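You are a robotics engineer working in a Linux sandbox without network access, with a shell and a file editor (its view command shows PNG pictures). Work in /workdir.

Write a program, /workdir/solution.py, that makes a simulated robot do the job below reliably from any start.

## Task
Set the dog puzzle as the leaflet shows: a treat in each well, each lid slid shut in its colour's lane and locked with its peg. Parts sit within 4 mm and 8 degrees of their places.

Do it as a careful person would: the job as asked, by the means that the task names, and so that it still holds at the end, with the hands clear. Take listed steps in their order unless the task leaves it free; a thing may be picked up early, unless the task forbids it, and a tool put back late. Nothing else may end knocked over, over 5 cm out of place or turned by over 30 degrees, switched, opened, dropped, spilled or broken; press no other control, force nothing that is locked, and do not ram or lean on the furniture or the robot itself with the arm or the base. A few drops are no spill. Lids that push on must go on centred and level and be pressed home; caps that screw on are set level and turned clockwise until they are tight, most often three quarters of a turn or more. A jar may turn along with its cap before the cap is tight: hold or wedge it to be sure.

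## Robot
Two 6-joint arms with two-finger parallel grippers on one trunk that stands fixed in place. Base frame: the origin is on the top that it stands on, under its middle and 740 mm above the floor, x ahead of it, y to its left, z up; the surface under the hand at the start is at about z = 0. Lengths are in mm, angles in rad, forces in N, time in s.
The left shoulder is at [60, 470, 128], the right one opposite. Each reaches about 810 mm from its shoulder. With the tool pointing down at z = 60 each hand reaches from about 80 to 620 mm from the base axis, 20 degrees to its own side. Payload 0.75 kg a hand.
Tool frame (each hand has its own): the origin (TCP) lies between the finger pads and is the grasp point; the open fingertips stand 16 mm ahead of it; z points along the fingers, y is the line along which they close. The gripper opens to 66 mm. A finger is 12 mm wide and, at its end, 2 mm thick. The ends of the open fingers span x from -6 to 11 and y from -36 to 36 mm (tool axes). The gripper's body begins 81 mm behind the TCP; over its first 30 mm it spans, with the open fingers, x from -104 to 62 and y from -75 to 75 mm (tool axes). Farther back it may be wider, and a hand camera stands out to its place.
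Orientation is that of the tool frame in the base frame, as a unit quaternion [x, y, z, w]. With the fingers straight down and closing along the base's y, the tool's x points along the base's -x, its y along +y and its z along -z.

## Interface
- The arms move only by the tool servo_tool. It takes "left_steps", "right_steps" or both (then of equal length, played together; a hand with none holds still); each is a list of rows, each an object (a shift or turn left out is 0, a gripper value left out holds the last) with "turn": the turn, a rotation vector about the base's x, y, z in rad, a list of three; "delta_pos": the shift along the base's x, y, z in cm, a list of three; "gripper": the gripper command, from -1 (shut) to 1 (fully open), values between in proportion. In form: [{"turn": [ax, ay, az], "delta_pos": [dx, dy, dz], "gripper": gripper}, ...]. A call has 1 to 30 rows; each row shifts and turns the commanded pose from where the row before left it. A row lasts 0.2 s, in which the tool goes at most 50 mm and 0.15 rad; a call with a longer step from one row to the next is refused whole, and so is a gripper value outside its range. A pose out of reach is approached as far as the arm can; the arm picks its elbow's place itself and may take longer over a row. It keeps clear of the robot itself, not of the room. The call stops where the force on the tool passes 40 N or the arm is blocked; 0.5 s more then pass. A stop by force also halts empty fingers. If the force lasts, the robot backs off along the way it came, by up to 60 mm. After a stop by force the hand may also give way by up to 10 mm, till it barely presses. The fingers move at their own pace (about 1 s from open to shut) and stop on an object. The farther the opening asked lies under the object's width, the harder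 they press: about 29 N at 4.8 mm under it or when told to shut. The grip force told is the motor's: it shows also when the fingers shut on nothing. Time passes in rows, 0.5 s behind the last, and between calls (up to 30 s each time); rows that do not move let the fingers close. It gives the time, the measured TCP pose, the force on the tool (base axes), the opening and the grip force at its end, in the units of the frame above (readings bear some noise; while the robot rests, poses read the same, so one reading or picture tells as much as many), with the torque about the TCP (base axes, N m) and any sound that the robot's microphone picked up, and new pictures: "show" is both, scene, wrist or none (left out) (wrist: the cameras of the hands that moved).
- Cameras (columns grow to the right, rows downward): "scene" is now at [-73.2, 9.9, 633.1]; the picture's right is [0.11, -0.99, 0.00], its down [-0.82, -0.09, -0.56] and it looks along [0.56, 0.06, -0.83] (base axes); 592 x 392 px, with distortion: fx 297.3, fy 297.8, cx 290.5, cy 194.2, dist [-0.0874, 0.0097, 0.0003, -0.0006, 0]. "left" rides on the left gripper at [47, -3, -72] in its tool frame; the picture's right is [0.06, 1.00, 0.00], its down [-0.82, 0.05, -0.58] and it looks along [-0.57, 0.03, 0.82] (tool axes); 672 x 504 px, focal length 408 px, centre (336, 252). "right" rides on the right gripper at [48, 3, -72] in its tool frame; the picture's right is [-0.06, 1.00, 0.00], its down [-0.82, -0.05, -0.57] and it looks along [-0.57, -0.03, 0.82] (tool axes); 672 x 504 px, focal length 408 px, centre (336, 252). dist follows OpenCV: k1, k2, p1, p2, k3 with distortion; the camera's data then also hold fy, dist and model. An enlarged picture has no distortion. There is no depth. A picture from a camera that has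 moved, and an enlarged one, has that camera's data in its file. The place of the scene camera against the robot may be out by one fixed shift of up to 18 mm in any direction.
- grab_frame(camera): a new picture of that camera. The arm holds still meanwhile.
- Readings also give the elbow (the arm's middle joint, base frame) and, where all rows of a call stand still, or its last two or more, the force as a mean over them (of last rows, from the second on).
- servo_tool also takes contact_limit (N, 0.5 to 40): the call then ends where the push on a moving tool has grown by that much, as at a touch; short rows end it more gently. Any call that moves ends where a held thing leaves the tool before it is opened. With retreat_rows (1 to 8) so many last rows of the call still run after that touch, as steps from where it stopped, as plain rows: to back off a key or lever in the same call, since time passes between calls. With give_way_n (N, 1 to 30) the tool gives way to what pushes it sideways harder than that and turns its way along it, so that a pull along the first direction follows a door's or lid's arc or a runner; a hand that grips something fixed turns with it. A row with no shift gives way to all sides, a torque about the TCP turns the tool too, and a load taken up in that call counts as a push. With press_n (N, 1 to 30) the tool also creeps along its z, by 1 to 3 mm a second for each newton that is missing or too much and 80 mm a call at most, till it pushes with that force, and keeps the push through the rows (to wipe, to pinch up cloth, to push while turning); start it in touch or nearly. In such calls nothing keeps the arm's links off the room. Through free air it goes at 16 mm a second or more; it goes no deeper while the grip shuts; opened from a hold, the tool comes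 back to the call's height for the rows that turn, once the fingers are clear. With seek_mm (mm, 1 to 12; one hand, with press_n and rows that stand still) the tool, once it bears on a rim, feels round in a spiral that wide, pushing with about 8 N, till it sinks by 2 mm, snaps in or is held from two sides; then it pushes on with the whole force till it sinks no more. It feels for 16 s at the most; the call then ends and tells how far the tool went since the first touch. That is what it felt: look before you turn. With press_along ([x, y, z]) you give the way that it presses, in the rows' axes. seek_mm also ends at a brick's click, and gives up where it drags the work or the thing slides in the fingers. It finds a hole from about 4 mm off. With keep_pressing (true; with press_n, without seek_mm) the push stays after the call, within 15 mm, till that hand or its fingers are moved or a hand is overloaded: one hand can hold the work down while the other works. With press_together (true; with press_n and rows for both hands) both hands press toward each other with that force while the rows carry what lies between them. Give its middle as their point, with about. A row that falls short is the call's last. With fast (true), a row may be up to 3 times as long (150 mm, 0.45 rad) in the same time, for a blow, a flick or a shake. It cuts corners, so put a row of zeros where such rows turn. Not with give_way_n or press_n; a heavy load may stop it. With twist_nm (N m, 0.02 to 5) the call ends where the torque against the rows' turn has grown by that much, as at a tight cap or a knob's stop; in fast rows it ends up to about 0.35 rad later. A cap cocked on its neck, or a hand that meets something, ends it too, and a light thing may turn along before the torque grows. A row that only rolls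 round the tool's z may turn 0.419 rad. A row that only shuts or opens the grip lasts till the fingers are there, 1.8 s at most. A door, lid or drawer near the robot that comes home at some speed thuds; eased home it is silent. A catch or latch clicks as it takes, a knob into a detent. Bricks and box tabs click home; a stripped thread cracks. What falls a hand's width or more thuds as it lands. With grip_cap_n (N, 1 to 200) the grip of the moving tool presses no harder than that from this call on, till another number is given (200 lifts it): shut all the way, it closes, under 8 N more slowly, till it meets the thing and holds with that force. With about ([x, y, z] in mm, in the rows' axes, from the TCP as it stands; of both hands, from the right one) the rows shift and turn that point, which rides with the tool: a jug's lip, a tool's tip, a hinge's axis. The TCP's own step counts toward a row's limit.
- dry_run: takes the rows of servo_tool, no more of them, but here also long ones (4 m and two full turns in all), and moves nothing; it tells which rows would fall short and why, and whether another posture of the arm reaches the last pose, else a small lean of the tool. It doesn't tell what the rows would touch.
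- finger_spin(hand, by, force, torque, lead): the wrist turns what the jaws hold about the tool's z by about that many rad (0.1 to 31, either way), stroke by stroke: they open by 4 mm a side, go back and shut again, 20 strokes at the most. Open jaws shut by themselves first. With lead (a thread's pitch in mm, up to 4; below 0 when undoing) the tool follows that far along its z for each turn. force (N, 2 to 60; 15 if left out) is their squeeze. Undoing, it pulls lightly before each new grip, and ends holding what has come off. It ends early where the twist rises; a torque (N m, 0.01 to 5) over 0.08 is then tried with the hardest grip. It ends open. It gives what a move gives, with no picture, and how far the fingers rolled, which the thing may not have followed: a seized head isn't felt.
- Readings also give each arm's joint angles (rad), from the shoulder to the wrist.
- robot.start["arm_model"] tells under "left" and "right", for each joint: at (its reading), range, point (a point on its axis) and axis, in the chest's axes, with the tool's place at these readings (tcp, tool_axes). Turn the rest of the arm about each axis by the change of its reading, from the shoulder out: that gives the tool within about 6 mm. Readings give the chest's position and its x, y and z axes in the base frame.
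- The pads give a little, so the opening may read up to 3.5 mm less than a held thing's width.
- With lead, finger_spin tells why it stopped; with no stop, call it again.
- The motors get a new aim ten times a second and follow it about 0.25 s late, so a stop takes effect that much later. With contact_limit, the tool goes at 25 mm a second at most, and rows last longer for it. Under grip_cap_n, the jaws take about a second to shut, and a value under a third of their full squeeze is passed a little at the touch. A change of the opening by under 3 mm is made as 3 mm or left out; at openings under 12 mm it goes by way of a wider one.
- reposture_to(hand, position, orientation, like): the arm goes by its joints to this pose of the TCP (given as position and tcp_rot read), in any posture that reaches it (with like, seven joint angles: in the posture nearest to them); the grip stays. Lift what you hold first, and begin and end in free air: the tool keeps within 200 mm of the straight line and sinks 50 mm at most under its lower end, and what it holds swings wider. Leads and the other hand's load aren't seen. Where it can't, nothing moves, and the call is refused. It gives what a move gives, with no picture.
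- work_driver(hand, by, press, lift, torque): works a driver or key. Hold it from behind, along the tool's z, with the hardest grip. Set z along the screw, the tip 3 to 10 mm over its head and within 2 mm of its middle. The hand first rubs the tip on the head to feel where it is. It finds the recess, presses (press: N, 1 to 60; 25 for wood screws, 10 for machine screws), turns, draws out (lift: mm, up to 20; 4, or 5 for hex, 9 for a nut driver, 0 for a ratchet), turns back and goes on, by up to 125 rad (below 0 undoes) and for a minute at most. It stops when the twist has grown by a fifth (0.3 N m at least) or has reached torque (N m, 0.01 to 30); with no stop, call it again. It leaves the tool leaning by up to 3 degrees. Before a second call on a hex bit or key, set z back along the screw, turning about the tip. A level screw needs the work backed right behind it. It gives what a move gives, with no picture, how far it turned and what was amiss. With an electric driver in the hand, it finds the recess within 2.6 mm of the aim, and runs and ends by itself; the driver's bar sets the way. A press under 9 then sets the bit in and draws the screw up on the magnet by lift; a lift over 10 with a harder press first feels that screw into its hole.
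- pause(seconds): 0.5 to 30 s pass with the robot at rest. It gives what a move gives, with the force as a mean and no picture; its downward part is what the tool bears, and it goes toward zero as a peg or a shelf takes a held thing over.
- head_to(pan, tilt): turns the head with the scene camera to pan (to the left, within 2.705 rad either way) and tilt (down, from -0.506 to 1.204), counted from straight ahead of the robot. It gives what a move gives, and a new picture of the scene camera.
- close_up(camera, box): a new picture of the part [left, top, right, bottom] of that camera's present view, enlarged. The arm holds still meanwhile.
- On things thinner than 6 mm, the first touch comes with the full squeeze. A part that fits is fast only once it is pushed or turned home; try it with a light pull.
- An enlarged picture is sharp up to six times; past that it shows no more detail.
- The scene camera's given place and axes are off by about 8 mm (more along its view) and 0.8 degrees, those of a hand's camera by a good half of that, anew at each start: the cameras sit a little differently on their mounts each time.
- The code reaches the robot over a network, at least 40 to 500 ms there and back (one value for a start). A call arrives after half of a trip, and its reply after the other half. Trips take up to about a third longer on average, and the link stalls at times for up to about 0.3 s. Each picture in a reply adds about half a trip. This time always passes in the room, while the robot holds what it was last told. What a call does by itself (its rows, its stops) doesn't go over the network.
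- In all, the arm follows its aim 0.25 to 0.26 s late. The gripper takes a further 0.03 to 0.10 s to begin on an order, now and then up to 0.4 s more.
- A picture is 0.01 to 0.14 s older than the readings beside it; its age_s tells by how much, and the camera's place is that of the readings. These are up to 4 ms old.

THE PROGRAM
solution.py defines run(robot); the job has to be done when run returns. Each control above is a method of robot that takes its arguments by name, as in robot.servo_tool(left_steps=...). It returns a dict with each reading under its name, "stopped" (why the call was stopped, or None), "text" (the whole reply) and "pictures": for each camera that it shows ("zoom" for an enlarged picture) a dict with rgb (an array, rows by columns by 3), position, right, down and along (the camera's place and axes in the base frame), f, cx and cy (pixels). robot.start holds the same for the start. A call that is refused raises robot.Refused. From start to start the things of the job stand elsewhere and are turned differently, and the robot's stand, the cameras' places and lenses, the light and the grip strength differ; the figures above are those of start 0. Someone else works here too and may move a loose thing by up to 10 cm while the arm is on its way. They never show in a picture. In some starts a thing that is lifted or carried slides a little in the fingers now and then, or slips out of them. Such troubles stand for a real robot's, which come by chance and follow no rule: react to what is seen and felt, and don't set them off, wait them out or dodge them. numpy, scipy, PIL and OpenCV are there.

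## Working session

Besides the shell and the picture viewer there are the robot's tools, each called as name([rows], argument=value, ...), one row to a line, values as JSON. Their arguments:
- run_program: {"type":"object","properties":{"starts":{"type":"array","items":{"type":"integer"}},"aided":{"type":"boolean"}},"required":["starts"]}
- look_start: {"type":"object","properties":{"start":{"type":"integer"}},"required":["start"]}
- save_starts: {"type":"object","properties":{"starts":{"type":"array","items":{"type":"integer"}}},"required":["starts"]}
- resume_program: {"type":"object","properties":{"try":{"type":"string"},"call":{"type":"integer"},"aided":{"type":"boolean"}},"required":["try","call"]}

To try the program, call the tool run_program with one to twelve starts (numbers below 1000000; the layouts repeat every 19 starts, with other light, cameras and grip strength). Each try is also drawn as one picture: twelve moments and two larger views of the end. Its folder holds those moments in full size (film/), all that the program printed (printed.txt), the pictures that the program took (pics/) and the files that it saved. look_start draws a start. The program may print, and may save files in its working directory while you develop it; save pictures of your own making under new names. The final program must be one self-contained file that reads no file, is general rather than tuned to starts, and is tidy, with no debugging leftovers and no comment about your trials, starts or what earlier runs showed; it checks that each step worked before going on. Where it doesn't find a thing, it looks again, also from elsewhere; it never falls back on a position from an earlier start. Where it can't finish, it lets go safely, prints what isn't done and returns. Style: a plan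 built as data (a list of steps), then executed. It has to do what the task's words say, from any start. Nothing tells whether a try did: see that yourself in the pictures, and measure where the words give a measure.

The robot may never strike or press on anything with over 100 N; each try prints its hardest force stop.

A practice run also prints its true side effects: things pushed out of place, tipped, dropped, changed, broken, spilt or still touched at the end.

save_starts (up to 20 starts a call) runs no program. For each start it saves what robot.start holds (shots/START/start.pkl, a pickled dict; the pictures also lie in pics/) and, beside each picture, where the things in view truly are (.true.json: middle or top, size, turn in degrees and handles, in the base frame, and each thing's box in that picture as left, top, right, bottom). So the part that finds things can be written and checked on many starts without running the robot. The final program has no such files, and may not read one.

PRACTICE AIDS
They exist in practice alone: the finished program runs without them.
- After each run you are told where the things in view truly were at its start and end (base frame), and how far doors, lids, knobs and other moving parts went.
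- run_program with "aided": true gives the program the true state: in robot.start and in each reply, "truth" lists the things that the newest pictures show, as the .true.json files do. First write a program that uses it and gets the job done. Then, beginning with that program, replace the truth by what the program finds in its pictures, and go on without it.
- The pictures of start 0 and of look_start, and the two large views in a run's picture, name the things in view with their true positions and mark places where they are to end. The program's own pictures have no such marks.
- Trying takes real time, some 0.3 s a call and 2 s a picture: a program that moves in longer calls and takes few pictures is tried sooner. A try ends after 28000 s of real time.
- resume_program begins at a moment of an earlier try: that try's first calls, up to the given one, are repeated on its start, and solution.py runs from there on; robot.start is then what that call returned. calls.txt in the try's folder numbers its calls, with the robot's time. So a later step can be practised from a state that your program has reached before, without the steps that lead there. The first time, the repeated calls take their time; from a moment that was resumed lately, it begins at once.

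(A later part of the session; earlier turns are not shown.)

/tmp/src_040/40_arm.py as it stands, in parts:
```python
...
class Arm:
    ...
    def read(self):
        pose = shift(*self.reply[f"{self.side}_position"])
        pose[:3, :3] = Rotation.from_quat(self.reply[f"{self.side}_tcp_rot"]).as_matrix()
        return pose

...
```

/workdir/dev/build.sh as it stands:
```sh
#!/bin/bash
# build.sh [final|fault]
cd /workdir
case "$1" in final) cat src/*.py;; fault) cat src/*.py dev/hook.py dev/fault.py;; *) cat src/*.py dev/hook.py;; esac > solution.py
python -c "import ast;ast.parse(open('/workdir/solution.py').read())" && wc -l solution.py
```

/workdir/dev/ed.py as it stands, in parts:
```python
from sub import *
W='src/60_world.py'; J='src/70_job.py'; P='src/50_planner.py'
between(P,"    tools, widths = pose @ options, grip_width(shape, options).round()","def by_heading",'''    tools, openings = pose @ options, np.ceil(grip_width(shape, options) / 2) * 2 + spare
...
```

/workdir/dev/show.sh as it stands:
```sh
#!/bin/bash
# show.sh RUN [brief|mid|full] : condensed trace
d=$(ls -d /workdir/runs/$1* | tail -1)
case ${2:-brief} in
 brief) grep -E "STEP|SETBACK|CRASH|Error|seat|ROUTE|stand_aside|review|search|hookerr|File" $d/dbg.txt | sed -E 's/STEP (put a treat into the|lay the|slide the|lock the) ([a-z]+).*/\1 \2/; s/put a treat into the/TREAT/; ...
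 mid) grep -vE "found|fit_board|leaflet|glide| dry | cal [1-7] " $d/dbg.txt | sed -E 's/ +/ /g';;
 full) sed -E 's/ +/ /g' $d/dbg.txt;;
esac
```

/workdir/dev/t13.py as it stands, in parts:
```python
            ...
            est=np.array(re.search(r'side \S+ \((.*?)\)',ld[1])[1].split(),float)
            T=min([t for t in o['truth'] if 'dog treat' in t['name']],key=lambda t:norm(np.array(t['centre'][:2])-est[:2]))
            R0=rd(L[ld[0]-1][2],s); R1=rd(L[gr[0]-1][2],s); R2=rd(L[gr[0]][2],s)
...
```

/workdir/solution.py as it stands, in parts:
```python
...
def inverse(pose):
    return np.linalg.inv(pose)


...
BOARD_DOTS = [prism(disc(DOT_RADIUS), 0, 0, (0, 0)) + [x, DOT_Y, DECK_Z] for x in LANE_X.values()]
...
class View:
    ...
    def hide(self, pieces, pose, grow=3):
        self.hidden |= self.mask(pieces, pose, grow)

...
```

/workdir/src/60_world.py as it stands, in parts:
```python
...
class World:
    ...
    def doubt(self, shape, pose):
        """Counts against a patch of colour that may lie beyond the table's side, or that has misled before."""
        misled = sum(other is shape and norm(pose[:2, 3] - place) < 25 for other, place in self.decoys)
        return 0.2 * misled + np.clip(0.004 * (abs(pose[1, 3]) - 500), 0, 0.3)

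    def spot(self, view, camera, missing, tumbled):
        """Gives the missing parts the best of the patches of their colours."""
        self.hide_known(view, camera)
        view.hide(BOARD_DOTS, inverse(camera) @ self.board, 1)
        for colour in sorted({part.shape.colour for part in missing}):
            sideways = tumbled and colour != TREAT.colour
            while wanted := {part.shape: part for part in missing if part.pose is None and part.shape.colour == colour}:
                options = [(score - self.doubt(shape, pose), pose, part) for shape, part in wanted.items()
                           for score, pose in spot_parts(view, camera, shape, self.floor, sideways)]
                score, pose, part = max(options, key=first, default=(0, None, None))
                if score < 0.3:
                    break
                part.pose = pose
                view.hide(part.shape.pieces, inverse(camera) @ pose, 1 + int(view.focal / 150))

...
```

```bash
cd /workdir; for s in 536; do echo == $s; dev/show.sh 043_start$s full | grep -E "STEP|FAULT|SETBACK|search|stand_aside|insert|review" | sed -E 's/STEP (put a treat into the|lay the|slide the|lock the) ([a-z]+).*/\1 \2/; s/put a treat into the/TREAT/; s/ (is )?not where it was//; s/SETBACK [a-z_]+ the/SB/; s/dog treat/t/' | awk '{$1="";printf "%s;", $0}' | cut -c1-2600; echo; done; for s in 538 541; do echo == $s; dev/show.sh 043_start$s full | grep -vE "glide|fit_board|leaflet|  board" | awk '/review/{f=1} f' | grep -v " board " | head -32 | cut -c1-110; done
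```

```text
== 536
 116 TREAT red; 122 FAULT blind t; 122 SB t; 131 TREAT red; 146 FAULT blind t; 146 SB t; 158 TREAT red; 173 FAULT blind t; 173 SB t; 193 TREAT red; 211 search t (349.8 -233.2 2.7) h-0.2 t0.0; 248 stand_aside; 272 TREAT red; 295 FAULT blind t; 295 SB t; 311 review; 311 TREAT red; 322 FAULT blind t; 322 SB t; 336 TREAT red; 362 insert; 381 TREAT blue; 392 FAULT blind t; 392 SB t; 403 TREAT blue; 412 FAULT blind t; 412 SB t; 423 TREAT blue; 432 FAULT blind t; 432 SB t; 450 TREAT blue; 469 search t (291.7 -237.5 2.2) h1.1 t0.0; 490 stand_aside; 512 TREAT blue; 544 insert; 564 TREAT yellow; 594 stand_aside; 616 TREAT yellow; 632 FAULT blind t; 632 SB t; 646 TREAT yellow; 658 FAULT blind t; 658 SB t; 671 TREAT yellow; 699 insert; 726 TREAT green; 748 FAULT blind t; 748 SB t; 759 TREAT green; 783 FAULT blind t; 783 SB t; 795 TREAT green; 820 stand_aside; 850 TREAT green; 898 insert; 920 lay the red; 942 insert; 964 slide the red; 994 lay the blue; 1016 insert; 1034 slide the blue; 1065 lay the yellow; 1087 insert; 1120 slide the yellow; 1149 lay the green; 1172 insert; 1194 slide the green; 1221 lock the red; 1246 insert; 1274 lock the blue; 1300 insert; 1327 FAULT blind blue peg; 1336 FAULT blind blue peg; 1347 lock the yellow; 1368 insert; 1397 lock the green; 1431 insert; 1466 review;

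== 538
 673 1128 review
 676 1138 part 42/44 seat (-111.9 50.4 30.2) h1.6 t0.0 
 676 1138 FAULT blind red lid
 678 1141 part 38/40 seat (-112.8 50.4 30.2) h-0.2 t0.0 
 678 1141 FAULT blind red lid
 678 1141 recover
 685 1160 found red lid None
 687 1165 part 36/40 seat (-37.2 50.7 30.2) h0.1 t0.0 
 690 1176 part 33/41 seat (37.5 50.6 30.2) h-1.6 t0.0 
 692 1178 part 67/72 seat (112.4 49.9 29.9) h0.0 t0.4 
 696 1192 part 85/87 seat (-112.5 -1.3 9.5) h-0.1 t0.2 
 698 1194 part 98/102 seat (-37.9 -0.9 9.8) h-0.6 t0.2 
 700 1196 part 73/77 seat (37.5 -1.2 10.2) h-0.1 t0.2 
 705 1215 part 78/89 seat (112.2 -1.2 9.6) h-0.2 t0.2 
 705 1215 STEP lay the red lid into its lane
 709 1229 part 15/72 30/39 seat (-112.3 51.1 30.2) h-0.1 t0.0 
 709 1229 search red lid (343.5 101.4 30.1) h-90.6 t0.2
 711 1231 part 64/68 seat (-112.5 49.9 29.8) h-0.1 t0.3 
 711 1231 review
 713 1233 part 51/60 seat (-112.5 50.0 30.1) h-0.2 t0.1 
 715 1236 part 37/39 seat (-37.1 50.3 30.2) h-0.1 t0.0 
 718 1246 part 34/41 seat (37.6 50.7 30.2) h-1.7 t0.0 
 718 1246 FAULT blind yellow lid
 720 1249 part 35/35 seat (37.6 50.1 30.3) h0.4 t0.0 
 722 1251 part 43/45 seat (112.4 50.4 30.2) h1.3 t0.0 
 726 1265 part 81/87 seat (-112.6 -1.4 9.4) h-0.2 t0.2 
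 728 1267 part 98/103 seat (-38.0 -1.0 9.9) h-0.6 t0.1 
 730 1270 part 72/75 seat (37.4 -1.2 10.1) h-0.1 t0.2 
 735 1288 part 30/117 30/119 58/160 76/92 seat (112.3 -1.1 9.6) h-0.3 t0.2 
== 541
 644 1056 review
 646 1060 part 29/37 29/37 seat (-112.9 50.3 30.2) h0.1 t0.0 
 648 1064 part 31/41 56/63 seat (-37.6 50.8 30.2) h-0.4 t0.0 
 650 1066 part 31/40 66/71 seat (37.3 50.9 30.2) h0.0 t0.0 
 652 1069 part 45/48 seat (112.8 50.3 30.1) h-1.4 t0.1 
 655 1077 part 74/83 seat (-112.6 -1.5 9.2) h-0.1 t0.4 
 655 1077 FAULT blind red peg
 657 1083 part 51/63 seat (-112.3 -0.7 10.1) h0.1 t0.2 
 657 1083 FAULT blind red peg
 657 1083 recover
 664 1100 found red peg None
 666 1104 part 85/87 seat (-37.6 -0.7 9.5) h0.4 t0.1 
 668 1105 part 99/99 seat (38.0 -1.8 9.8) h0.5 t0.4 
 670 1108 part 84/86 seat (112.9 -1.6 9.5) h-0.3 t0.3 
 670 1108 FAULT blind green peg
 673 1119 part 23/24 seat (113.1 -0.9 10.0) h-0.2 t0.0 
 673 1119 STEP lock the red lid with its peg
 676 1129 part 61/70 seat (-112.7 -0.9 10.0) h-0.0 t0.3 
 676 1129 search red peg (467.7 -120.9 9.3) h-178.5 t0.3
 678 1133 part 84/87 seat (-112.5 -1.6 9.2) h-0.8 t0.3 
 678 1133 review
 680 1136 part 26/32 seat (-112.5 50.4 30.2) h-1.2 t0.0 
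 682 1139 part 30/31 seat (-37.4 50.7 30.2) h-1.4 t0.0 
 684 1141 part 21/32 24/33 seat (37.5 51.0 30.2) h0.3 t0.0 
 684 1141 FAULT blind yellow lid
 688 1157 part 62/64 seat (38.1 50.1 30.4) h-0.2 t0.2 
 691 1167 part 29/37 47/52 seat (112.5 50.4 30.2) h-1.4 t0.0 
 693 1174 part 84/90 seat (-112.5 -1.6 9.1) h0.0 t0.3 
 695 1176 part 102/107 seat (-37.7 -1.4 9.0) h0.3 t0.4 
 697 1179 part 95/95 seat (38.1 -1.6 10.1) h0.4 t0.4 
 699 1181 part 69/77 seat (113.0 -1.2 10.3) h-0.8 t0.3 
```

```bash
cd /workdir && python - <<'EOF'
def sub(f,a,b):
    s=open(f).read(); assert s.count(a)==1,(f,a,s.count(a)); open(f,'w').write(s.replace(a,b))
sub('src/60_world.py','''Counts against a patch of colour that may lie beyond the table's side, or that has misled before.''','''Counts against a patch that may lie beyond the table's side, or where a hand found nothing to take.''')
sub('src/60_world.py','''        misled = sum(other is shape''','''        misses = sum(other is shape''')
sub('src/60_world.py','''0.2 * misled +''','''0.2 * misses +''')
sub('src/60_world.py','''        view.hide(BOARD_DOTS, inverse(camera) @ self.board, 1)
''','''        view.hide(BOARD_DOTS, inverse(camera) @ self.board, 1)      # they have the colours of parts
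''')
EOF
dev/build.sh final; awk 'length>120' solution.py; ls /tmp/unused.py && python /tmp/unused.py; python -m pyflakes solution.py 2>/dev/null; grep -nE "open\(|pickle|truth|dbg|start [0-9]|trial[^s]|TODO" solution.py | head; md5sum solution.py; cp solution.py dev/final_044.py; sed -n 1,14p solution.py; cat src/40_arm.py
```

```text
1983 solution.py
/tmp/unused.py
unused def __str__
unused const Y
outline unused {'view'}
rate unused {'steps'}
attr never read set()
undefined set()
563:    """Slides each trial pose over the picture by up to reach pixels; gives the best matches."""
585:    """The best fit of the board that starts from one of the trial poses; its lanes may be taken for each other."""
ba372fd585c73ba352e26ba6ab78b2e2  solution.py
"""Sets the dog puzzle: treats into the wells, lids slid shut in their lanes, pegs into their holes.

Lengths are in mm and angles in rad; a pose is a 4 x 4 matrix. The scene camera finds the things
and a planner picks hand and grasp. The motors' readings are too coarse for the fits, so every
grasp and placement is steered by fitting models of the board and the part to the hand's picture.
"""
from dataclasses import dataclass

import cv2
import numpy as np
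from scipy.optimize import least_squares
from scipy.spatial.transform import Rotation


# ---------------------------------------------------------------- the arms

WIDE_OPEN = 66.0
PAD = np.array([2.5, 0.0, 12.0])            # where the fingers take hold, in the tool's frame
BACKLASH = np.array([0, 0.011, 0.009, 0, 0, 0])     # how far friction lets a joint trail its command


class Setback(Exception):
    """A step went wrong; it may be tried again after a fresh look."""


def finger_section(opening, side, back):
    """The corners of a finger, some way back from its tip: inner ones first."""
    inner, outer = opening / 2 + 0.097 * back, opening / 2 + 1.65 + 0.44 * back
    low, high = -1.65 - 0.35 * back, 8.4 + 0.2 * back
    return np.array([[x, side * y, 16.05 - back] for y in (inner, outer) for x in (low, high)])


def finger_pieces(opening):
    return [np.vstack([finger_section(opening, side, back) for back in (0, 72)]) for side in (1, -1)]


def fit_fingers(view, eye, opening):
    """Fits the fingers' silhouette, which tells how the camera sits on the hand."""
    points, tangents = [], []
    for side in (1, -1):
        tip, stem = finger_section(opening, side, 0), finger_section(opening, side, 30)
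        path = np.array([stem[3], tip[3], tip[1], tip[0], stem[0]])[::side]
        for start, end in zip(path, path[1:]):
            count = int(min(20, norm(end - start) + 1))
            points.append(np.linspace(start, end, count + 2)[1:-1])
            tangents.append(np.tile(unit(end - start), (count, 1)))
    outline = np.vstack(points), np.vstack(tangents), np.full(sum(map(len, points)), DARK)

    def rate(steps, inner, outer):
        return np.isin(classify(inner), (DARK, OTHER)) & (classify(outer) != DARK) & (steps.sum(2) > 0)

    prior = Prior(inverse(eye), spread(0.4 * DEG, 6.0, eye))
    fits = [fit_edges(view, lambda *_: outline, lambda _: rate, pose, prior, (24, 16, 11, 7, 4, 3, 2))
            for pose in shift(*grid([-10, 0, 10], [-14, -7, 0, 7, 14], [-10, 0, 10]).T) @ prior.pose]
    return max(fits, key=lambda fit: fit.score)


def small_pose(vector):
    """The pose given by three turns in degrees and three shifts."""
    return from_vector(np.r_[vector[:3] * DEG, vector[3:]])


class Arm:
    """One arm with its gripper and camera. Poses are true ones unless they are called read."""

    def __init__(self, robot, side):
        self.robot, self.side, self.reply = robot, side, robot.start
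        self.kinematics = Kinematics(robot.start["arm_model"][side], robot.start["chest position"])
        self.grey = grey_of(robot.start["pictures"][side])
        self.eye = inverse(self.read) @ View(robot.start["pictures"][side], self.grey).read
        self.errors = np.zeros(18)          # of the joints' zeros, the arm's stand and its hand
        self.slack = np.zeros(6)
        self.drag = np.zeros(3)             # the force that the joints' friction feigns in the present glide
        self.mishaps = []                   # poses at which something went wrong
        self.home = shift(*self.kinematics.shoulder * [1, 0.96, 0] + [270, 0, 260]) @ tool_down(0)
        self.goal = self.home               # of its last travel

    @property
    def read(self):
        pose = shift(*self.reply[f"{self.side}_position"])
        pose[:3, :3] = Rotation.from_quat(self.reply[f"{self.side}_tcp_rot"]).as_matrix()
        return pose

    @property
    def opening(self):
        return self.reply[f"{self.side}_gripper_width"]

    @property
    def force(self):
        return np.array(self.reply[f"{self.side}_contact_force"])

    @property
    def pose(self):
        return self.true_pose(self.kinematics.joints(self.read), self.errors)

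    @property
    def camera(self):
        return self.pose @ self.eye

    def true_pose(self, joints, errors):
        return small_pose(errors[6:12]) @ self.kinematics.tool(joints + errors[:6] * DEG) @ small_pose(errors[12:])

    def joints_for(self, pose):
        """The joint readings that put the tool at a true pose."""
        ideal = inverse(small_pose(self.errors[6:12])) @ pose @ inverse(small_pose(self.errors[12:]))
        return self.kinematics.joints(ideal) - self.errors[:6] * DEG

    def look(self):
        view = View(self.robot.grab_frame(camera=self.side)["pictures"][self.side], self.grey)
        view.hide(finger_pieces(self.opening), inverse(self.eye), 4)
        return view

    def find_fingers(self):
        """Measures the camera's colour cast and its place on the hand; tells whether that worked."""
        picture = self.robot.grab_frame(camera=self.side)["pictures"][self.side]
        self.grey = grey_of(picture)
        fit = fit_fingers(View(picture, self.grey), self.eye, self.opening)
        if fit.share > 0.6:
            self.eye = inverse(fit.pose)
        return fit.share > 0.6

    def rows(self, path):
        """The rows that lead the hand along a path of read poses."""
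        steps = [difference(after, before) for before, after in zip([self.read, *path], path)]
        counts = [int(max(norm(step[:3]) / 0.145, norm(step[3:]) / 45)) + 1 for step in steps]
        return [{"turn": (step[:3] / count).tolist(), "delta_pos": (step[3:] / count / 10).tolist()}
                for step, count in zip(steps, counts) for _ in range(count)]

    def play(self, path, opening=None, **options):
        rows = self.rows(path)
        if opening is not None:
            rows[0]["gripper"] = float(np.clip(2 * opening / WIDE_OPEN - 1, -1, 1))
        for start in range(0, len(rows), 30):
            self.reply = self.robot.servo_tool(**{f"{self.side}_steps": rows[start:start + 30]}, **options)
            if self.reply["stopped"] or "out of reach" in self.reply["text"]:
                self.slack = np.zeros(6)
                raise Setback(f"the {self.side} arm stopped: {self.reply['stopped'] or 'out of reach'}")

    def reaches(self, stations):
        """Asks the robot itself whether it can go through these joint angles."""
        path = self.route(stations, 0.3)
        rows = [{"turn": step[:3].tolist(), "delta_pos": (step[3:] / 10).tolist()}
                for step in map(difference, path, [self.read, *path])]
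        try:
            return "would fall short" not in self.robot.dry_run(**{f"{self.side}_steps": rows[:30]})["text"]
        except self.robot.Refused:
            return False

    def route(self, stations, pace=0.06):
        """Read poses that lead through these joint angles, easing in and out and never sagging."""
        path, start = [], self.kinematics.joints(self.read)
        for end in stations:
            count = int(1.3 * (np.abs(end - start) * [1, 1, 0.7, 0.6, 0.6, 0.45]).max() / pace) + 2
            even = np.arange(count + 1) / count
            done = even - 0.6 * np.sin(2 * np.pi * even) / (2 * np.pi)
            poses = self.kinematics.tool(start + done[:, None] * (end - start))
            poses[:, 2, 3] = np.maximum(poses[:, 2, 3], np.interp(done, [0, 1], poses[[0, -1], 2, 3]))
            path, start = path + list(poses[1:]), end
        return path

    def follow(self, stations, goal, opening=None):
        path, self.goal = self.route(stations), goal
        joints = self.kinematics.joints(np.array([self.read, *path]))
        self.play(path, opening)
        self.drag = np.zeros(3)
        self.slack = BACKLASH * np.clip((joints[-1] - joints[-min(5, len(joints))]) / 0.02, -1, 1)

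    def grip(self, opening, force=None):
        self.play([self.read], opening, **({"grip_cap_n": force} if force else {}))

    def nudge(self, goal, tip, pace, opening=None):
        """Shifts the command by what the tip, a point of the tool, lacks of its goal.

        The big joints stick, so small sideways errors are taken out by leaning the wrist.
        """
        wrist = -self.kinematics.hand * Z
        aside = (transform(goal, wrist) - transform(self.pose, wrist)) * [1, 1, 0]
        if norm(aside) < 7.5:
            lever, aside = goal[:3, :3] @ (tip - wrist), unit(aside) * min(norm(aside), 4.0)
            lean = from_vector(np.r_[np.cross(lever, aside) / (lever @ lever), 0, 0, 0])
            goal = about(transform(goal, tip), lean) @ goal
        joints, now = self.joints_for(goal), self.kinematics.joints(self.read)
        if norm(transform(goal, wrist) - transform(self.pose, wrist)) > 6.0:
            slack = np.where(np.abs(joints - now) > 0.006, BACKLASH * np.sign(joints - now), self.slack)
            joints, self.slack = joints + slack - self.slack, slack
        step = difference(self.kinematics.tool(joints), self.read)
        count = int(max(norm(step[3:]) / pace, norm(step[:3]) / 0.05)) + 1
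        self.play([moved(self.read, step * (row + 1) / count) for row in range(count)], opening)

    def lack(self, goal, tip=PAD):
        return transform(goal, tip) - transform(self.pose, tip)

    def glide(self, goal, tip=PAD, way=-Z, stride=25.0, within=(1.0, 2.5), opening=None):
        """Goes along a line to the goal in strides, keeping the tip on that line.

        within holds the errors allowed across and along the line; with no limit across, it never turns back.
        It ends early where something bars the way, and takes the push off again. Gives what is left of the way.
        """
        barred, spare, arrived, onward = 0.0, 6, False, np.isinf(within[0])
        for _ in range(40):
            lack = self.lack(goal, tip)
            ahead = lack @ way
            arrived = (ahead if onward else abs(ahead)) < within[1] + 1.5 * arrived
            spare -= arrived
            aligned = (norm(difference(goal, self.pose)[:3]) < 1.6 * DEG
                       and norm((lack - ahead * way) * [1, 1, 0.3]) < within[0])
            if arrived and opening is None and (onward or aligned or spare < 0):
                break
            advance = 0.0 if arrived else np.clip(ahead, -stride, min(stride, max(0.65 * ahead, 8.0)))
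            self.nudge(shift(*(advance - ahead) * way) @ goal, tip, max(2.0, stride / 4), opening)
            opening = None
            gained, push, drag = ahead - self.lack(goal, tip) @ way, -self.force @ way, self.drag @ way
            pressed = 1 < drag < push - 5 and gained < 0.8 * advance
            barred = barred + advance - gained if advance > 0 and (pressed or gained < 0.4 * advance) else 0.0
            if barred > 13.0 or (barred and pressed):
                self.play([shift(*-barred * way) @ self.read])
                return ahead - gained
            if advance > 0 and not barred:
                self.drag = way * max(drag, push, 3.0)
        return self.lack(goal, tip) @ way

    def rise(self, height, opening=None):
        """Goes straight up by about that much."""
        if height > 3:
            self.nudge(shift(z=height) @ self.pose, PAD, 10.0, opening)


@dataclass
class Sighting:
    """The board as a hand's camera saw it at some joint readings."""
    arm: Arm
    joints: np.ndarray
    fit: Fit

    def misfit(self, errors, board):
        """How far a guess of the arm's errors and the board's pose is off, in standard deviations."""
        camera = self.arm.true_pose(self.joints, errors) @ self.arm.eye
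        covariance = (np.linalg.inv(self.fit.information + 1e-6 * np.eye(6))
                      + spread(0.12 * DEG, 0.4, inverse(self.fit.pose)))
        return np.linalg.solve(np.linalg.cholesky(covariance), to_vector(inverse(camera @ self.fit.pose) @ board))


def calibrate(arms, sightings, board):
    """The arms' errors and the level board that explain the sightings best, and the misfit that is left."""
    expected = np.r_[1.2, 1.2, 1.2, 4, 4, 4, 0.15, 0.15, 0.3, 1, 1, 0.7, 0.3, 0.3, 0.3, 0.5, 0.5, 0.5]
    expected = np.r_[np.tile(expected, len(arms)), 15, 15, 1.5]

    def unpack(values):
        return dict(zip(arms, values[:-3].reshape(-1, 18))), board @ shift(*values[-3:-1]) @ turn(2, values[-1] * DEG)

    def misfits(values):
        errors, pose = unpack(values)
        return np.concatenate([each.misfit(errors[each.arm], pose) for each in sightings] + [values / expected])

    start = np.r_[np.concatenate([arm.errors for arm in arms]), 0, 0, 0]
    result = least_squares(misfits, start, x_scale=expected, ftol=1e-4)
    return *unpack(result.x), 2 * result.cost
```

run_program(starts=[600,601,602,603,604,605,606,607,608,609,610,611])

```text
start 600: the program ran to its end; ended at 1040 s after 570 calls; force stops 0; side effects: none; picture: runs/044_start600/film.png
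truly, at the start (base frame, mm): dog puzzle board middle [360.0, -49.0, 21.0], turned -88.0 degrees; dog treat middle [354.0, -340.0, 12.0], turned -85.0 degrees; red sliding lid middle [116.0, -17.0, 16.0], turned 48.0 degrees; round peg middle [270.0, -376.0, 26.0], turned -54.0 degrees; dog treat middle [360.0, -400.0, 12.0], turned -85.0 degrees; blue sliding lid middle [291.0, 211.0, 16.0], turned 61.0 degrees; square peg middle [216.0, 76.0, 26.0], turned -104.0 degrees; dog treat middle [414.0, -335.0, 12.0], turned -85.0 degrees; yellow sliding lid middle [147.0, 296.0, 16.0], turned 68.0 degrees; six-sided peg middle [520.0, -304.0, 26.0], turned 81.0 degrees; dog treat middle [419.0, -394.0, 12.0], turned -85.0 degrees; green sliding lid middle [501.0, -28.0, 16.0], turned 6.0 degrees; oval peg middle [175.0, -169.0, 26.0], turned 143.0 degrees; treat dish middle [387.0, -367.0, 4.0], turned -85.0 degrees; leaflet middle [662.0, -70.0, 133.0], turned -86.0 degrees
truly, at the end (base frame, mm): dog puzzle board middle [360.0, -49.0, 21.0], turned -88.0 degrees; red sliding lid middle [406.0, 65.0, 46.0], turned 92.0 degrees; round peg middle [354.0, 63.0, 36.0], turned 107.0 degrees; blue sliding lid middle [408.0, -10.0, 46.0], turned -88.0 degrees; square peg middle [358.0, -12.0, 36.0], turned -88.0 degrees; yellow sliding lid middle [411.0, -85.0, 46.0], turned -88.0 degrees; six-sided peg middle [360.0, -87.0, 36.0], turned 152.0 degrees; green sliding lid middle [414.0, -160.0, 46.0], turned -88.0 degrees; oval peg middle [363.0, -161.0, 36.0], turned 92.0 degrees; treat dish middle [387.0, -367.0, 4.0], turned -85.0 degrees
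The puzzle is set.

start 601: the program ran to its end; ended at 970 s after 528 calls; force stops 0; side effects: none; picture: runs/044_start601/film.png
truly, at the start (base frame, mm): dog puzzle board middle [172.0, 13.0, 21.0], turned 91.0 degrees; dog treat middle [301.0, -215.0, 12.0], turned -118.0 degrees; red sliding lid middle [368.0, 35.0, 16.0], turned -94.0 degrees; round peg middle [415.0, -116.0, 26.0], turned -133.0 degrees; dog treat middle [273.0, -268.0, 12.0], turned -118.0 degrees; blue sliding lid middle [130.0, 301.0, 16.0], turned -85.0 degrees; square peg middle [437.0, 180.0, 26.0], turned -43.0 degrees; dog treat middle [354.0, -243.0, 12.0], turned -118.0 degrees; yellow sliding lid middle [428.0, 350.0, 16.0], turned -24.0 degrees; six-sided peg middle [481.0, -251.0, 26.0], turned 34.0 degrees; dog treat middle [326.0, -296.0, 12.0], turned -118.0 degrees; green sliding lid middle [332.0, 203.0, 16.0], turned -88.0 degrees; oval peg middle [309.0, 326.0, 26.0], turned -115.0 degrees; treat dish middle [313.0, -256.0, 4.0], turned -118.0 degrees; leaflet middle [668.0, 12.0, 133.0], turned -89.0 degrees
truly, at the end (base frame, mm): dog puzzle board middle [171.0, 13.0, 21.0], turned 91.0 degrees; dog treat middle [124.0, -100.0, 18.0], turned -56.0 degrees; red sliding lid middle [123.0, -100.0, 46.0], turned -89.0 degrees; round peg middle [174.0, -99.0, 36.0], turned 113.0 degrees; blue sliding lid middle [122.0, -26.0, 46.0], turned 91.0 degrees; square peg middle [173.0, -25.0, 36.0], turned -179.0 degrees; yellow sliding lid middle [121.0, 50.0, 46.0], turned -89.0 degrees; six-sided peg middle [172.0, 50.0, 36.0], turned 151.0 degrees; green sliding lid middle [120.0, 124.0, 46.0], turned -89.0 degrees; oval peg middle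 [170.0, 126.0, 36.0], turned 91.0 degrees; treat dish middle [313.0, -256.0, 4.0], turned -118.0 degrees
The puzzle is set.

start 602: the program ran to its end; ended at 963 s after 614 calls; force stops 0; side effects: none; picture: runs/044_start602/film.png
truly, at the start (base frame, mm): dog puzzle board middle [320.0, -99.0, 21.0], turned 8.0 degrees; dog treat middle [385.0, -311.0, 12.0], turned -92.0 degrees; red sliding lid middle [240.0, 117.0, 16.0], turned -47.0 degrees; round peg middle [289.0, -359.0, 26.0], turned -25.0 degrees; dog treat middle [383.0, -371.0, 12.0], turned -92.0 degrees; blue sliding lid middle [399.0, 163.0, 16.0], turned -29.0 degrees; square peg middle [80.0, 26.0, 26.0], turned -20.0 degrees; dog treat middle [445.0, -313.0, 12.0], turned -92.0 degrees; yellow sliding lid middle [293.0, 395.0, 16.0], turned -86.0 degrees; six-sided peg middle [520.0, -275.0, 26.0], turned -178.0 degrees; dog treat middle [443.0, -373.0, 12.0], turned -92.0 degrees; green sliding lid middle [149.0, 315.0, 16.0], turned 64.0 degrees; oval peg middle [406.0, 81.0, 26.0], turned -127.0 degrees; treat dish middle [414.0, -342.0, 4.0], turned -92.0 degrees; leaflet middle [653.0, -127.0, 133.0], turned -92.0 degrees
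truly, at the end (base frame, mm): dog puzzle board middle [320.0, -99.0, 21.0], turned 8.0 degrees; red sliding lid middle [201.0, -66.0, 46.0], turned -172.0 degrees; round peg middle [209.0, -117.0, 36.0], turned -3.0 degrees; dog treat middle [350.0, -47.0, 18.0], turned 63.0 degrees; blue sliding lid middle [276.0, -55.0, 46.0], turned 8.0 degrees; square peg middle [283.0, -106.0, 36.0], turned 98.0 degrees; yellow sliding lid middle [350.0, -44.0, 46.0], turned 8.0 degrees; six-sided peg middle [357.0, -95.0, 36.0], turned 128.0 degrees; dog treat middle [425.0, -36.0, 18.0], turned 70.0 degrees; green sliding lid middle [425.0, -34.0, 46.0], turned 8.0 degrees; oval peg middle [431.0, -84.0, 36.0], turned -172.0 degrees; treat dish middle [414.0, -342.0, 4.0], turned -92.0 degrees
While trying to lay the yellow lid into its lane: the yellow lid is not where it was.
The puzzle is set.

start 603: the program ran to its end; ended at 974 s after 610 calls; force stops 0; side effects: none; picture: runs/044_start603/film.png
truly, at the start (base frame, mm): dog puzzle board middle [323.0, -36.0, 21.0], turned -94.0 degrees; dog treat middle [246.0, -295.0, 12.0], turned -91.0 degrees; red sliding lid middle [510.0, 284.0, 16.0], turned 174.0 degrees; round peg middle [184.0, -137.0, 26.0], turned -77.0 degrees; dog treat middle [245.0, -355.0, 12.0], turned -91.0 degrees; blue sliding lid middle [116.0, 32.0, 16.0], turned 33.0 degrees; square peg middle [401.0, 217.0, 26.0], turned -69.0 degrees; dog treat middle [306.0, -296.0, 12.0], turned -91.0 degrees; yellow sliding lid middle [503.0, 82.0, 16.0], turned -34.0 degrees; six-sided peg middle [512.0, -143.0, 26.0], turned -156.0 degrees; dog treat middle [305.0, -356.0, 12.0], turned -91.0 degrees; green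 sliding lid middle [412.0, 366.0, 16.0], turned 98.0 degrees; oval peg middle [313.0, 178.0, 26.0], turned 63.0 degrees; treat dish middle [276.0, -326.0, 4.0], turned -91.0 degrees; leaflet middle [658.0, -31.0, 133.0], turned -91.0 degrees
truly, at the end (base frame, mm): dog puzzle board middle [322.0, -35.0, 21.0], turned -94.0 degrees; red sliding lid middle [381.0, 72.0, 46.0], turned 86.0 degrees; round peg middle [330.0, 76.0, 36.0], turned -79.0 degrees; blue sliding lid middle [375.0, -1.0, 46.0], turned 86.0 degrees; square peg middle [324.0, 2.0, 36.0], turned -5.0 degrees; yellow sliding lid middle [369.0, -76.0, 46.0], turned -94.0 degrees; six-sided peg middle [319.0, -73.0, 36.0], turned -34.0 degrees; green sliding lid middle [364.0, -151.0, 46.0], turned -94.0 degrees; oval peg middle [313.0, -147.0, 36.0], turned -94.0 degrees; treat dish middle [276.0, -326.0, 4.0], turned -91.0 degrees
The puzzle is set.

start 604: the program ran to its end; ended at 1264 s after 640 calls; force stops 0; side effects: none; picture: runs/044_start604/film.png
truly, at the start (base frame, mm): dog puzzle board middle [409.0, 5.0, 21.0], turned 84.0 degrees; dog treat middle [315.0, -297.0, 12.0], turned -77.0 degrees; red sliding lid middle [242.0, 203.0, 16.0], turned -69.0 degrees; round peg middle [204.0, -359.0, 26.0], turned 97.0 degrees; dog treat middle [329.0, -356.0, 12.0], turned -77.0 degrees; blue sliding lid middle [164.0, 110.0, 16.0], turned -106.0 degrees; square peg middle [195.0, -21.0, 26.0], turned -103.0 degrees; dog treat middle [373.0, -284.0, 12.0], turned -77.0 degrees; yellow sliding lid middle [351.0, 294.0, 16.0], turned 95.0 degrees; six-sided peg middle [515.0, -296.0, 26.0], turned 160.0 degrees; dog treat middle [387.0, -342.0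, 12.0], turned -77.0 degrees; green sliding lid middle [140.0, 263.0, 16.0], turned -32.0 degrees; oval peg middle [502.0, 357.0, 26.0], turned -64.0 degrees; treat dish middle [351.0, -320.0, 4.0], turned -77.0 degrees; leaflet middle [645.0, 28.0, 133.0], turned -93.0 degrees
truly, at the end (base frame, mm): dog puzzle board middle [409.0, 5.0, 21.0], turned 84.0 degrees; red sliding lid middle [348.0, -101.0, 46.0], turned 84.0 degrees; round peg middle [398.0, -106.0, 36.0], turned -135.0 degrees; dog treat middle [372.0, 122.0, 18.0], turned 9.0 degrees; blue sliding lid middle [355.0, -26.0, 46.0], turned -96.0 degrees; square peg middle [405.0, -32.0, 36.0], turned 174.0 degrees; yellow sliding lid middle [363.0, 47.0, 46.0], turned 84.0 degrees; six-sided peg middle [413.0, 43.0, 36.0], turned -156.0 degrees; dog treat middle [365.0, 48.0, 18.0], turned -16.0 degrees; green sliding lid middle [371.0, 123.0, 46.0], turned -96.0 degrees; oval peg middle [421.0, 117.0, 36.0], turned 83.0 degrees; treat dish middle [351.0, -320.0, 4.0], turned -77.0 degrees
While trying to lay the blue lid into its lane: the blue lid does not sit right.
While trying to slide the blue lid shut: it does not lie in its lane.
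While trying to slide the blue lid shut: it does not go under the lips.
The puzzle is set.

start 605: the program ran to its end; ended at 968 s after 597 calls; force stops 0; side effects: none; picture: runs/044_start605/film.png
truly, at the start (base frame, mm): dog puzzle board middle [359.0, 36.0, 21.0], turned 73.0 degrees; dog treat middle [392.0, -231.0, 12.0], turned -71.0 degrees; red sliding lid middle [406.0, 338.0, 16.0], turned -77.0 degrees; round peg middle [303.0, -182.0, 26.0], turned 106.0 degrees; dog treat middle [412.0, -288.0, 12.0], turned -71.0 degrees; blue sliding lid middle [160.0, 342.0, 16.0], turned 71.0 degrees; square peg middle [113.0, 171.0, 26.0], turned 146.0 degrees; dog treat middle [449.0, -212.0, 12.0], turned -71.0 degrees; yellow sliding lid middle [314.0, 448.0, 16.0], turned 113.0 degrees; six-sided peg middle [116.0, -125.0, 26.0], turned -58.0 degrees; dog treat middle [469.0, -268.0, 12.0], turned -71.0 degrees; green sliding lid middle [258.0, 349.0, 16.0], turned 149.0 degrees; oval peg middle [353.0, 251.0, 26.0], turned 172.0 degrees; treat dish middle [430.0, -250.0, 4.0], turned -71.0 degrees; leaflet middle [608.0, 68.0, 133.0], turned -91.0 degrees
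truly, at the end (base frame, mm): dog puzzle board middle [359.0, 36.0, 21.0], turned 73.0 degrees; red sliding lid middle [279.0, -57.0, 46.0], turned -107.0 degrees; round peg middle [327.0, -72.0, 36.0], turned -104.0 degrees; blue sliding lid middle [301.0, 15.0, 46.0], turned -107.0 degrees; square peg middle [348.0, -1.0, 36.0], turned -17.0 degrees; dog treat middle [281.0, -58.0, 18.0], turned 13.0 degrees; yellow sliding lid middle [321.0, 86.0, 46.0], turned 73.0 degrees; six-sided peg middle [371.0, 72.0, 36.0], turned 14.0 degrees; green sliding lid middle [343.0, 158.0, 46.0], turned 73.0 degrees; oval peg middle [392.0, 143.0, 36.0], turned -107.0 degrees; treat dish middle [430.0, -250.0, 4.0], turned -71.0 degrees
The puzzle is set.

start 606: the program ran to its end; ended at 1000 s after 630 calls; force stops 0; side effects: none; picture: runs/044_start606/film.png
truly, at the start (base frame, mm): dog puzzle board middle [341.0, -11.0, 21.0], turned 4.0 degrees; dog treat middle [307.0, -289.0, 12.0], turned -103.0 degrees; red sliding lid middle [344.0, 206.0, 16.0], turned 160.0 degrees; round peg middle [188.0, -175.0, 26.0], turned -147.0 degrees; dog treat middle [293.0, -347.0, 12.0], turned -103.0 degrees; blue sliding lid middle [430.0, 293.0, 16.0], turned 155.0 degrees; square peg middle [470.0, 158.0, 26.0], turned -74.0 degrees; dog treat middle [365.0, -303.0, 12.0], turned -103.0 degrees; yellow sliding lid middle [161.0, 322.0, 16.0], turned -23.0 degrees; six-sided peg middle [323.0, -199.0, 26.0], turned -63.0 degrees; dog treat middle [352.0, -361.0, 12.0], turned -103.0 degrees; green sliding lid middle [249.0, 345.0, 16.0], turned -12.0 degrees; oval peg middle [301.0, 129.0, 26.0], turned 121.0 degrees; treat dish middle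 [329.0, -325.0, 4.0], turned -103.0 degrees; leaflet middle [628.0, -57.0, 133.0], turned -89.0 degrees
truly, at the end (base frame, mm): dog puzzle board middle [341.0, -10.0, 21.0], turned 4.0 degrees; dog treat middle [225.0, 29.0, 18.0], turned -39.0 degrees; red sliding lid middle [226.0, 32.0, 46.0], turned -176.0 degrees; round peg middle [229.0, -19.0, 36.0], turned -9.0 degrees; blue sliding lid middle [301.0, 37.0, 46.0], turned -176.0 degrees; square peg middle [304.0, -14.0, 36.0], turned -85.0 degrees; dog treat middle [301.0, 35.0, 18.0], turned -132.0 degrees; yellow sliding lid middle [376.0, 42.0, 46.0], turned -176.0 degrees; six-sided peg middle [379.0, -9.0, 36.0], turned 4.0 degrees; green sliding lid middle [451.0, 48.0, 46.0], turned -176.0 degrees; oval peg middle [454.0, -3.0, 36.0], turned 4.0 degrees; treat dish middle [329.0, -325.0, 4.0], turned -103.0 degrees
The puzzle is set.

start 607: the program ran to its end; ended at 1025 s after 638 calls; force stops 0; side effects: none; picture: runs/044_start607/film.png
truly, at the start (base frame, mm): dog puzzle board middle [268.0, 47.0, 21.0], turned 22.0 degrees; dog treat middle [325.0, -173.0, 12.0], turned -94.0 degrees; red sliding lid middle [368.0, 291.0, 16.0], turned -143.0 degrees; round peg middle [469.0, -221.0, 26.0], turned -168.0 degrees; dog treat middle [321.0, -233.0, 12.0], turned -94.0 degrees; blue sliding lid middle [232.0, 351.0, 16.0], turned 131.0 degrees; square peg middle [40.0, 153.0, 26.0], turned -108.0 degrees; dog treat middle [385.0, -177.0, 12.0], turned -94.0 degrees; yellow sliding lid middle [353.0, 406.0, 16.0], turned -37.0 degrees; six-sided peg middle [144.0, -319.0, 26.0], turned -10.0 degrees; dog treat middle [381.0, -237.0, 12.0], turned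 -94.0 degrees; green sliding lid middle [486.0, 335.0, 16.0], turned -151.0 degrees; oval peg middle [274.0, 258.0, 26.0], turned 75.0 degrees; treat dish middle [353.0, -205.0, 4.0], turned -94.0 degrees; leaflet middle [618.0, 28.0, 133.0], turned -92.0 degrees
truly, at the end (base frame, mm): dog puzzle board middle [268.0, 47.0, 21.0], turned 22.0 degrees; red sliding lid middle [145.0, 51.0, 46.0], turned 22.0 degrees; round peg middle [164.0, 3.0, 36.0], turned -87.0 degrees; dog treat middle [285.0, 105.0, 18.0], turned -71.0 degrees; blue sliding lid middle [215.0, 79.0, 46.0], turned 22.0 degrees; square peg middle [234.0, 33.0, 36.0], turned 22.0 degrees; yellow sliding lid middle [284.0, 107.0, 46.0], turned -158.0 degrees; six-sided peg middle [304.0, 61.0, 36.0], turned -158.0 degrees; dog treat middle [353.0, 134.0, 18.0], turned -131.0 degrees; green sliding lid middle [353.0, 135.0, 46.0], turned 22.0 degrees; oval peg middle [373.0, 88.0, 36.0], turned 22.0 degrees; treat dish middle [353.0, -205.0, 4.0], turned -94.0 degrees
While trying to lay the yellow lid into its lane: the yellow lid is not where it was.
The puzzle is set.

start 608: the program ran to its end; ended at 1096 s after 599 calls; force stops 0; side effects: none; picture: runs/044_start608/film.png
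truly, at the start (base frame, mm): dog puzzle board middle [366.0, -55.0, 21.0], turned -100.0 degrees; dog treat middle [376.0, -308.0, 12.0], turned -124.0 degrees; red sliding lid middle [547.0, 329.0, 16.0], turned 119.0 degrees; round peg middle [95.0, -77.0, 26.0], turned -64.0 degrees; dog treat middle [343.0, -358.0, 12.0], turned -124.0 degrees; blue sliding lid middle [135.0, 270.0, 16.0], turned -102.0 degrees; square peg middle [296.0, 231.0, 26.0], turned -22.0 degrees; dog treat middle [426.0, -341.0, 12.0], turned -124.0 degrees; yellow sliding lid middle [178.0, -65.0, 16.0], turned -33.0 degrees; six-sided peg middle [135.0, -152.0, 26.0], turned 75.0 degrees; dog treat middle [392.0, -391.0, 12.0], turned -124.0 degrees; green sliding lid middle [194.0, 104.0, 16.0], turned 29.0 degrees; oval peg middle [386.0, 209.0, 26.0], turned -101.0 degrees; treat dish middle [384.0, -349.0, 4.0], turned -124.0 degrees; leaflet middle [646.0, 12.0, 133.0], turned -97.0 degrees
truly, at the end (base frame, mm): dog puzzle board middle [366.0, -55.0, 21.0], turned -100.0 degrees; dog treat middle [433.0, 49.0, 18.0], turned 149.0 degrees; red sliding lid middle [435.0, 49.0, 46.0], turned -100.0 degrees; round peg middle [385.0, 56.0, 36.0], turned -59.0 degrees; blue sliding lid middle [422.0, -26.0, 46.0], turned 80.0 degrees; square peg middle [372.0, -18.0, 36.0], turned -99.0 degrees; yellow sliding lid middle [410.0, -99.0, 46.0], turned 80.0 degrees; six-sided peg middle [359.0, -92.0, 36.0], turned -100.0 degrees; green sliding lid middle [397.0, -174.0, 46.0], turned 80.0 degrees; oval peg middle [347.0, -166.0, 36.0], turned -99.0 degrees; treat dish middle [384.0, -349.0, 4.0], turned -124.0 degrees
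The puzzle is set.

start 609: the program ran to its end; ended at 983 s after 656 calls; force stops 0; side effects: none; picture: runs/044_start609/film.png
truly, at the start (base frame, mm): dog puzzle board middle [325.0, 127.0, 21.0], turned -89.0 degrees; dog treat middle [333.0, -144.0, 12.0], turned -59.0 degrees; red sliding lid middle [207.0, 349.0, 16.0], turned 61.0 degrees; round peg middle [148.0, -213.0, 26.0], turned 40.0 degrees; dog treat middle [364.0, -196.0, 12.0], turned -59.0 degrees; blue sliding lid middle [384.0, 376.0, 16.0], turned -124.0 degrees; square peg middle [311.0, 399.0, 26.0], turned 78.0 degrees; dog treat middle [385.0, -113.0, 12.0], turned -59.0 degrees; yellow sliding lid middle [133.0, 172.0, 16.0], turned 20.0 degrees; six-sided peg middle [436.0, -288.0, 26.0], turned 102.0 degrees; dog treat middle [415.0, -165.0, 12.0], turned -59.0 degrees; green sliding lid middle [439.0, 488.0, 16.0], turned -81.0 degrees; oval peg middle [217.0, 528.0, 26.0], turned 107.0 degrees; treat dish middle [374.0, -155.0, 4.0], turned -59.0 degrees; leaflet middle [569.0, 204.0, 133.0], turned -96.0 degrees
truly, at the end (base frame, mm): dog puzzle board middle [325.0, 128.0, 21.0], turned -89.0 degrees; red sliding lid middle [372.0, 242.0, 46.0], turned -89.0 degrees; round peg middle [320.0, 240.0, 36.0], turned 146.0 degrees; blue sliding lid middle [374.0, 167.0, 46.0], turned -89.0 degrees; square peg middle [323.0, 165.0, 36.0], turned -178.0 degrees; yellow sliding lid middle [375.0, 92.0, 46.0], turned -89.0 degrees; six-sided peg middle [325.0, 91.0, 36.0], turned -89.0 degrees; green sliding lid middle [377.0, 16.0, 46.0], turned -89.0 degrees; oval peg middle [327.0, 16.0, 36.0], turned -89.0 degrees; leaflet middle [569.0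, 204.0, 133.0], turned -96.0 degrees; treat dish middle [374.0, -155.0, 4.0], turned -59.0 degrees
The puzzle is set.

start 610: the program ran to its end; ended at 1019 s after 623 calls; force stops 0; side effects: none; picture: runs/044_start610/film.png
truly, at the start (base frame, mm): dog puzzle board middle [251.0, -2.0, 21.0], turned -15.0 degrees; dog treat middle [377.0, -257.0, 12.0], turned -97.0 degrees; red sliding lid middle [303.0, 280.0, 16.0], turned -100.0 degrees; round peg middle [160.0, -174.0, 26.0], turned 167.0 degrees; dog treat middle [370.0, -317.0, 12.0], turned -97.0 degrees; blue sliding lid middle [568.0, 229.0, 16.0], turned -64.0 degrees; square peg middle [334.0, 350.0, 26.0], turned -115.0 degrees; dog treat middle [437.0, -264.0, 12.0], turned -97.0 degrees; yellow sliding lid middle [137.0, 274.0, 16.0], turned -4.0 degrees; six-sided peg middle [298.0, -176.0, 26.0], turned -93.0 degrees; dog treat middle [430.0, -324.0, 12.0], turned -97.0 degrees; green sliding lid middle [375.0, 186.0, 16.0], turned 24.0 degrees; oval peg middle [444.0, 243.0, 26.0], turned -144.0 degrees; leaflet middle [637.0, -56.0, 133.0], turned -100.0 degrees; treat dish middle [403.0, -291.0, 4.0], turned -97.0 degrees
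truly, at the end (base frame, mm): dog puzzle board middle [251.0, -2.0, 21.0], turned -15.0 degrees; red sliding lid middle [156.0, 75.0, 46.0], turned 165.0 degrees; round peg middle [142.0, 25.0, 36.0], turned 43.0 degrees; dog treat middle [299.0, 35.0, 18.0], turned -126.0 degrees; blue sliding lid middle [228.0, 56.0, 46.0], turned 165.0 degrees; square peg middle [215.0, 7.0, 36.0], turned -105.0 degrees; dog treat middle [227.0, 56.0, 18.0], turned 119.0 degrees; yellow sliding lid middle [301.0, 37.0, 46.0], turned 165.0 degrees; six-sided peg middle [287.0, -13.0, 36.0], turned 165.0 degrees; dog treat middle [372.0, 16.0, 18.0], turned -61.0 degrees; green sliding lid middle [373.0, 17.0, 46.0], turned -15.0 degrees; oval peg middle [359.0, -31.0, 36.0], turned 164.0 degrees; treat dish middle [403.0, -291.0, 4.0], turned -97.0 degrees
While trying to lay the blue lid into its lane: the blue lid is not where it was.
The puzzle is set.

start 611: the program ran to its end; ended at 1147 s after 605 calls; force stops 0; side effects: none; picture: runs/044_start611/film.png
truly, at the start (base frame, mm): dog puzzle board middle [348.0, 52.0, 21.0], turned -87.0 degrees; dog treat middle [326.0, -209.0, 12.0], turned -74.0 degrees; red sliding lid middle [508.0, 308.0, 16.0], turned 82.0 degrees; round peg middle [188.0, -115.0, 26.0], turned 54.0 degrees; dog treat middle [342.0, -266.0, 12.0], turned -74.0 degrees; blue sliding lid middle [291.0, 490.0, 16.0], turned 17.0 degrees; square peg middle [192.0, 170.0, 26.0], turned -125.0 degrees; dog treat middle [383.0, -192.0, 12.0], turned -74.0 degrees; yellow sliding lid middle [171.0, 85.0, 16.0], turned -154.0 degrees; six-sided peg middle [484.0, -149.0, 26.0], turned 50.0 degrees; dog treat middle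 [400.0, -250.0, 12.0], turned -74.0 degrees; green sliding lid middle [173.0, 270.0, 16.0], turned -108.0 degrees; oval peg middle [177.0, -1.0, 26.0], turned 75.0 degrees; treat dish middle [363.0, -229.0, 4.0], turned -74.0 degrees; leaflet middle [650.0, -13.0, 133.0], turned -94.0 degrees
truly, at the end (base frame, mm): dog puzzle board middle [348.0, 52.0, 21.0], turned -87.0 degrees; red sliding lid middle [393.0, 166.0, 46.0], turned 93.0 degrees; round peg middle [342.0, 165.0, 36.0], turned 90.0 degrees; blue sliding lid middle [396.0, 92.0, 46.0], turned -87.0 degrees; square peg middle [345.0, 90.0, 36.0], turned 3.0 degrees; yellow sliding lid middle [400.0, 18.0, 46.0], turned 93.0 degrees; six-sided peg middle [349.0, 15.0, 36.0], turned 93.0 degrees; green sliding lid middle [404.0, -57.0, 46.0], turned 93.0 degrees; oval peg middle [352.0, -61.0, 36.0], turned 93.0 degrees; treat dish middle [363.0, -229.0, 4.0], turned -74.0 degrees
The puzzle is set.
```

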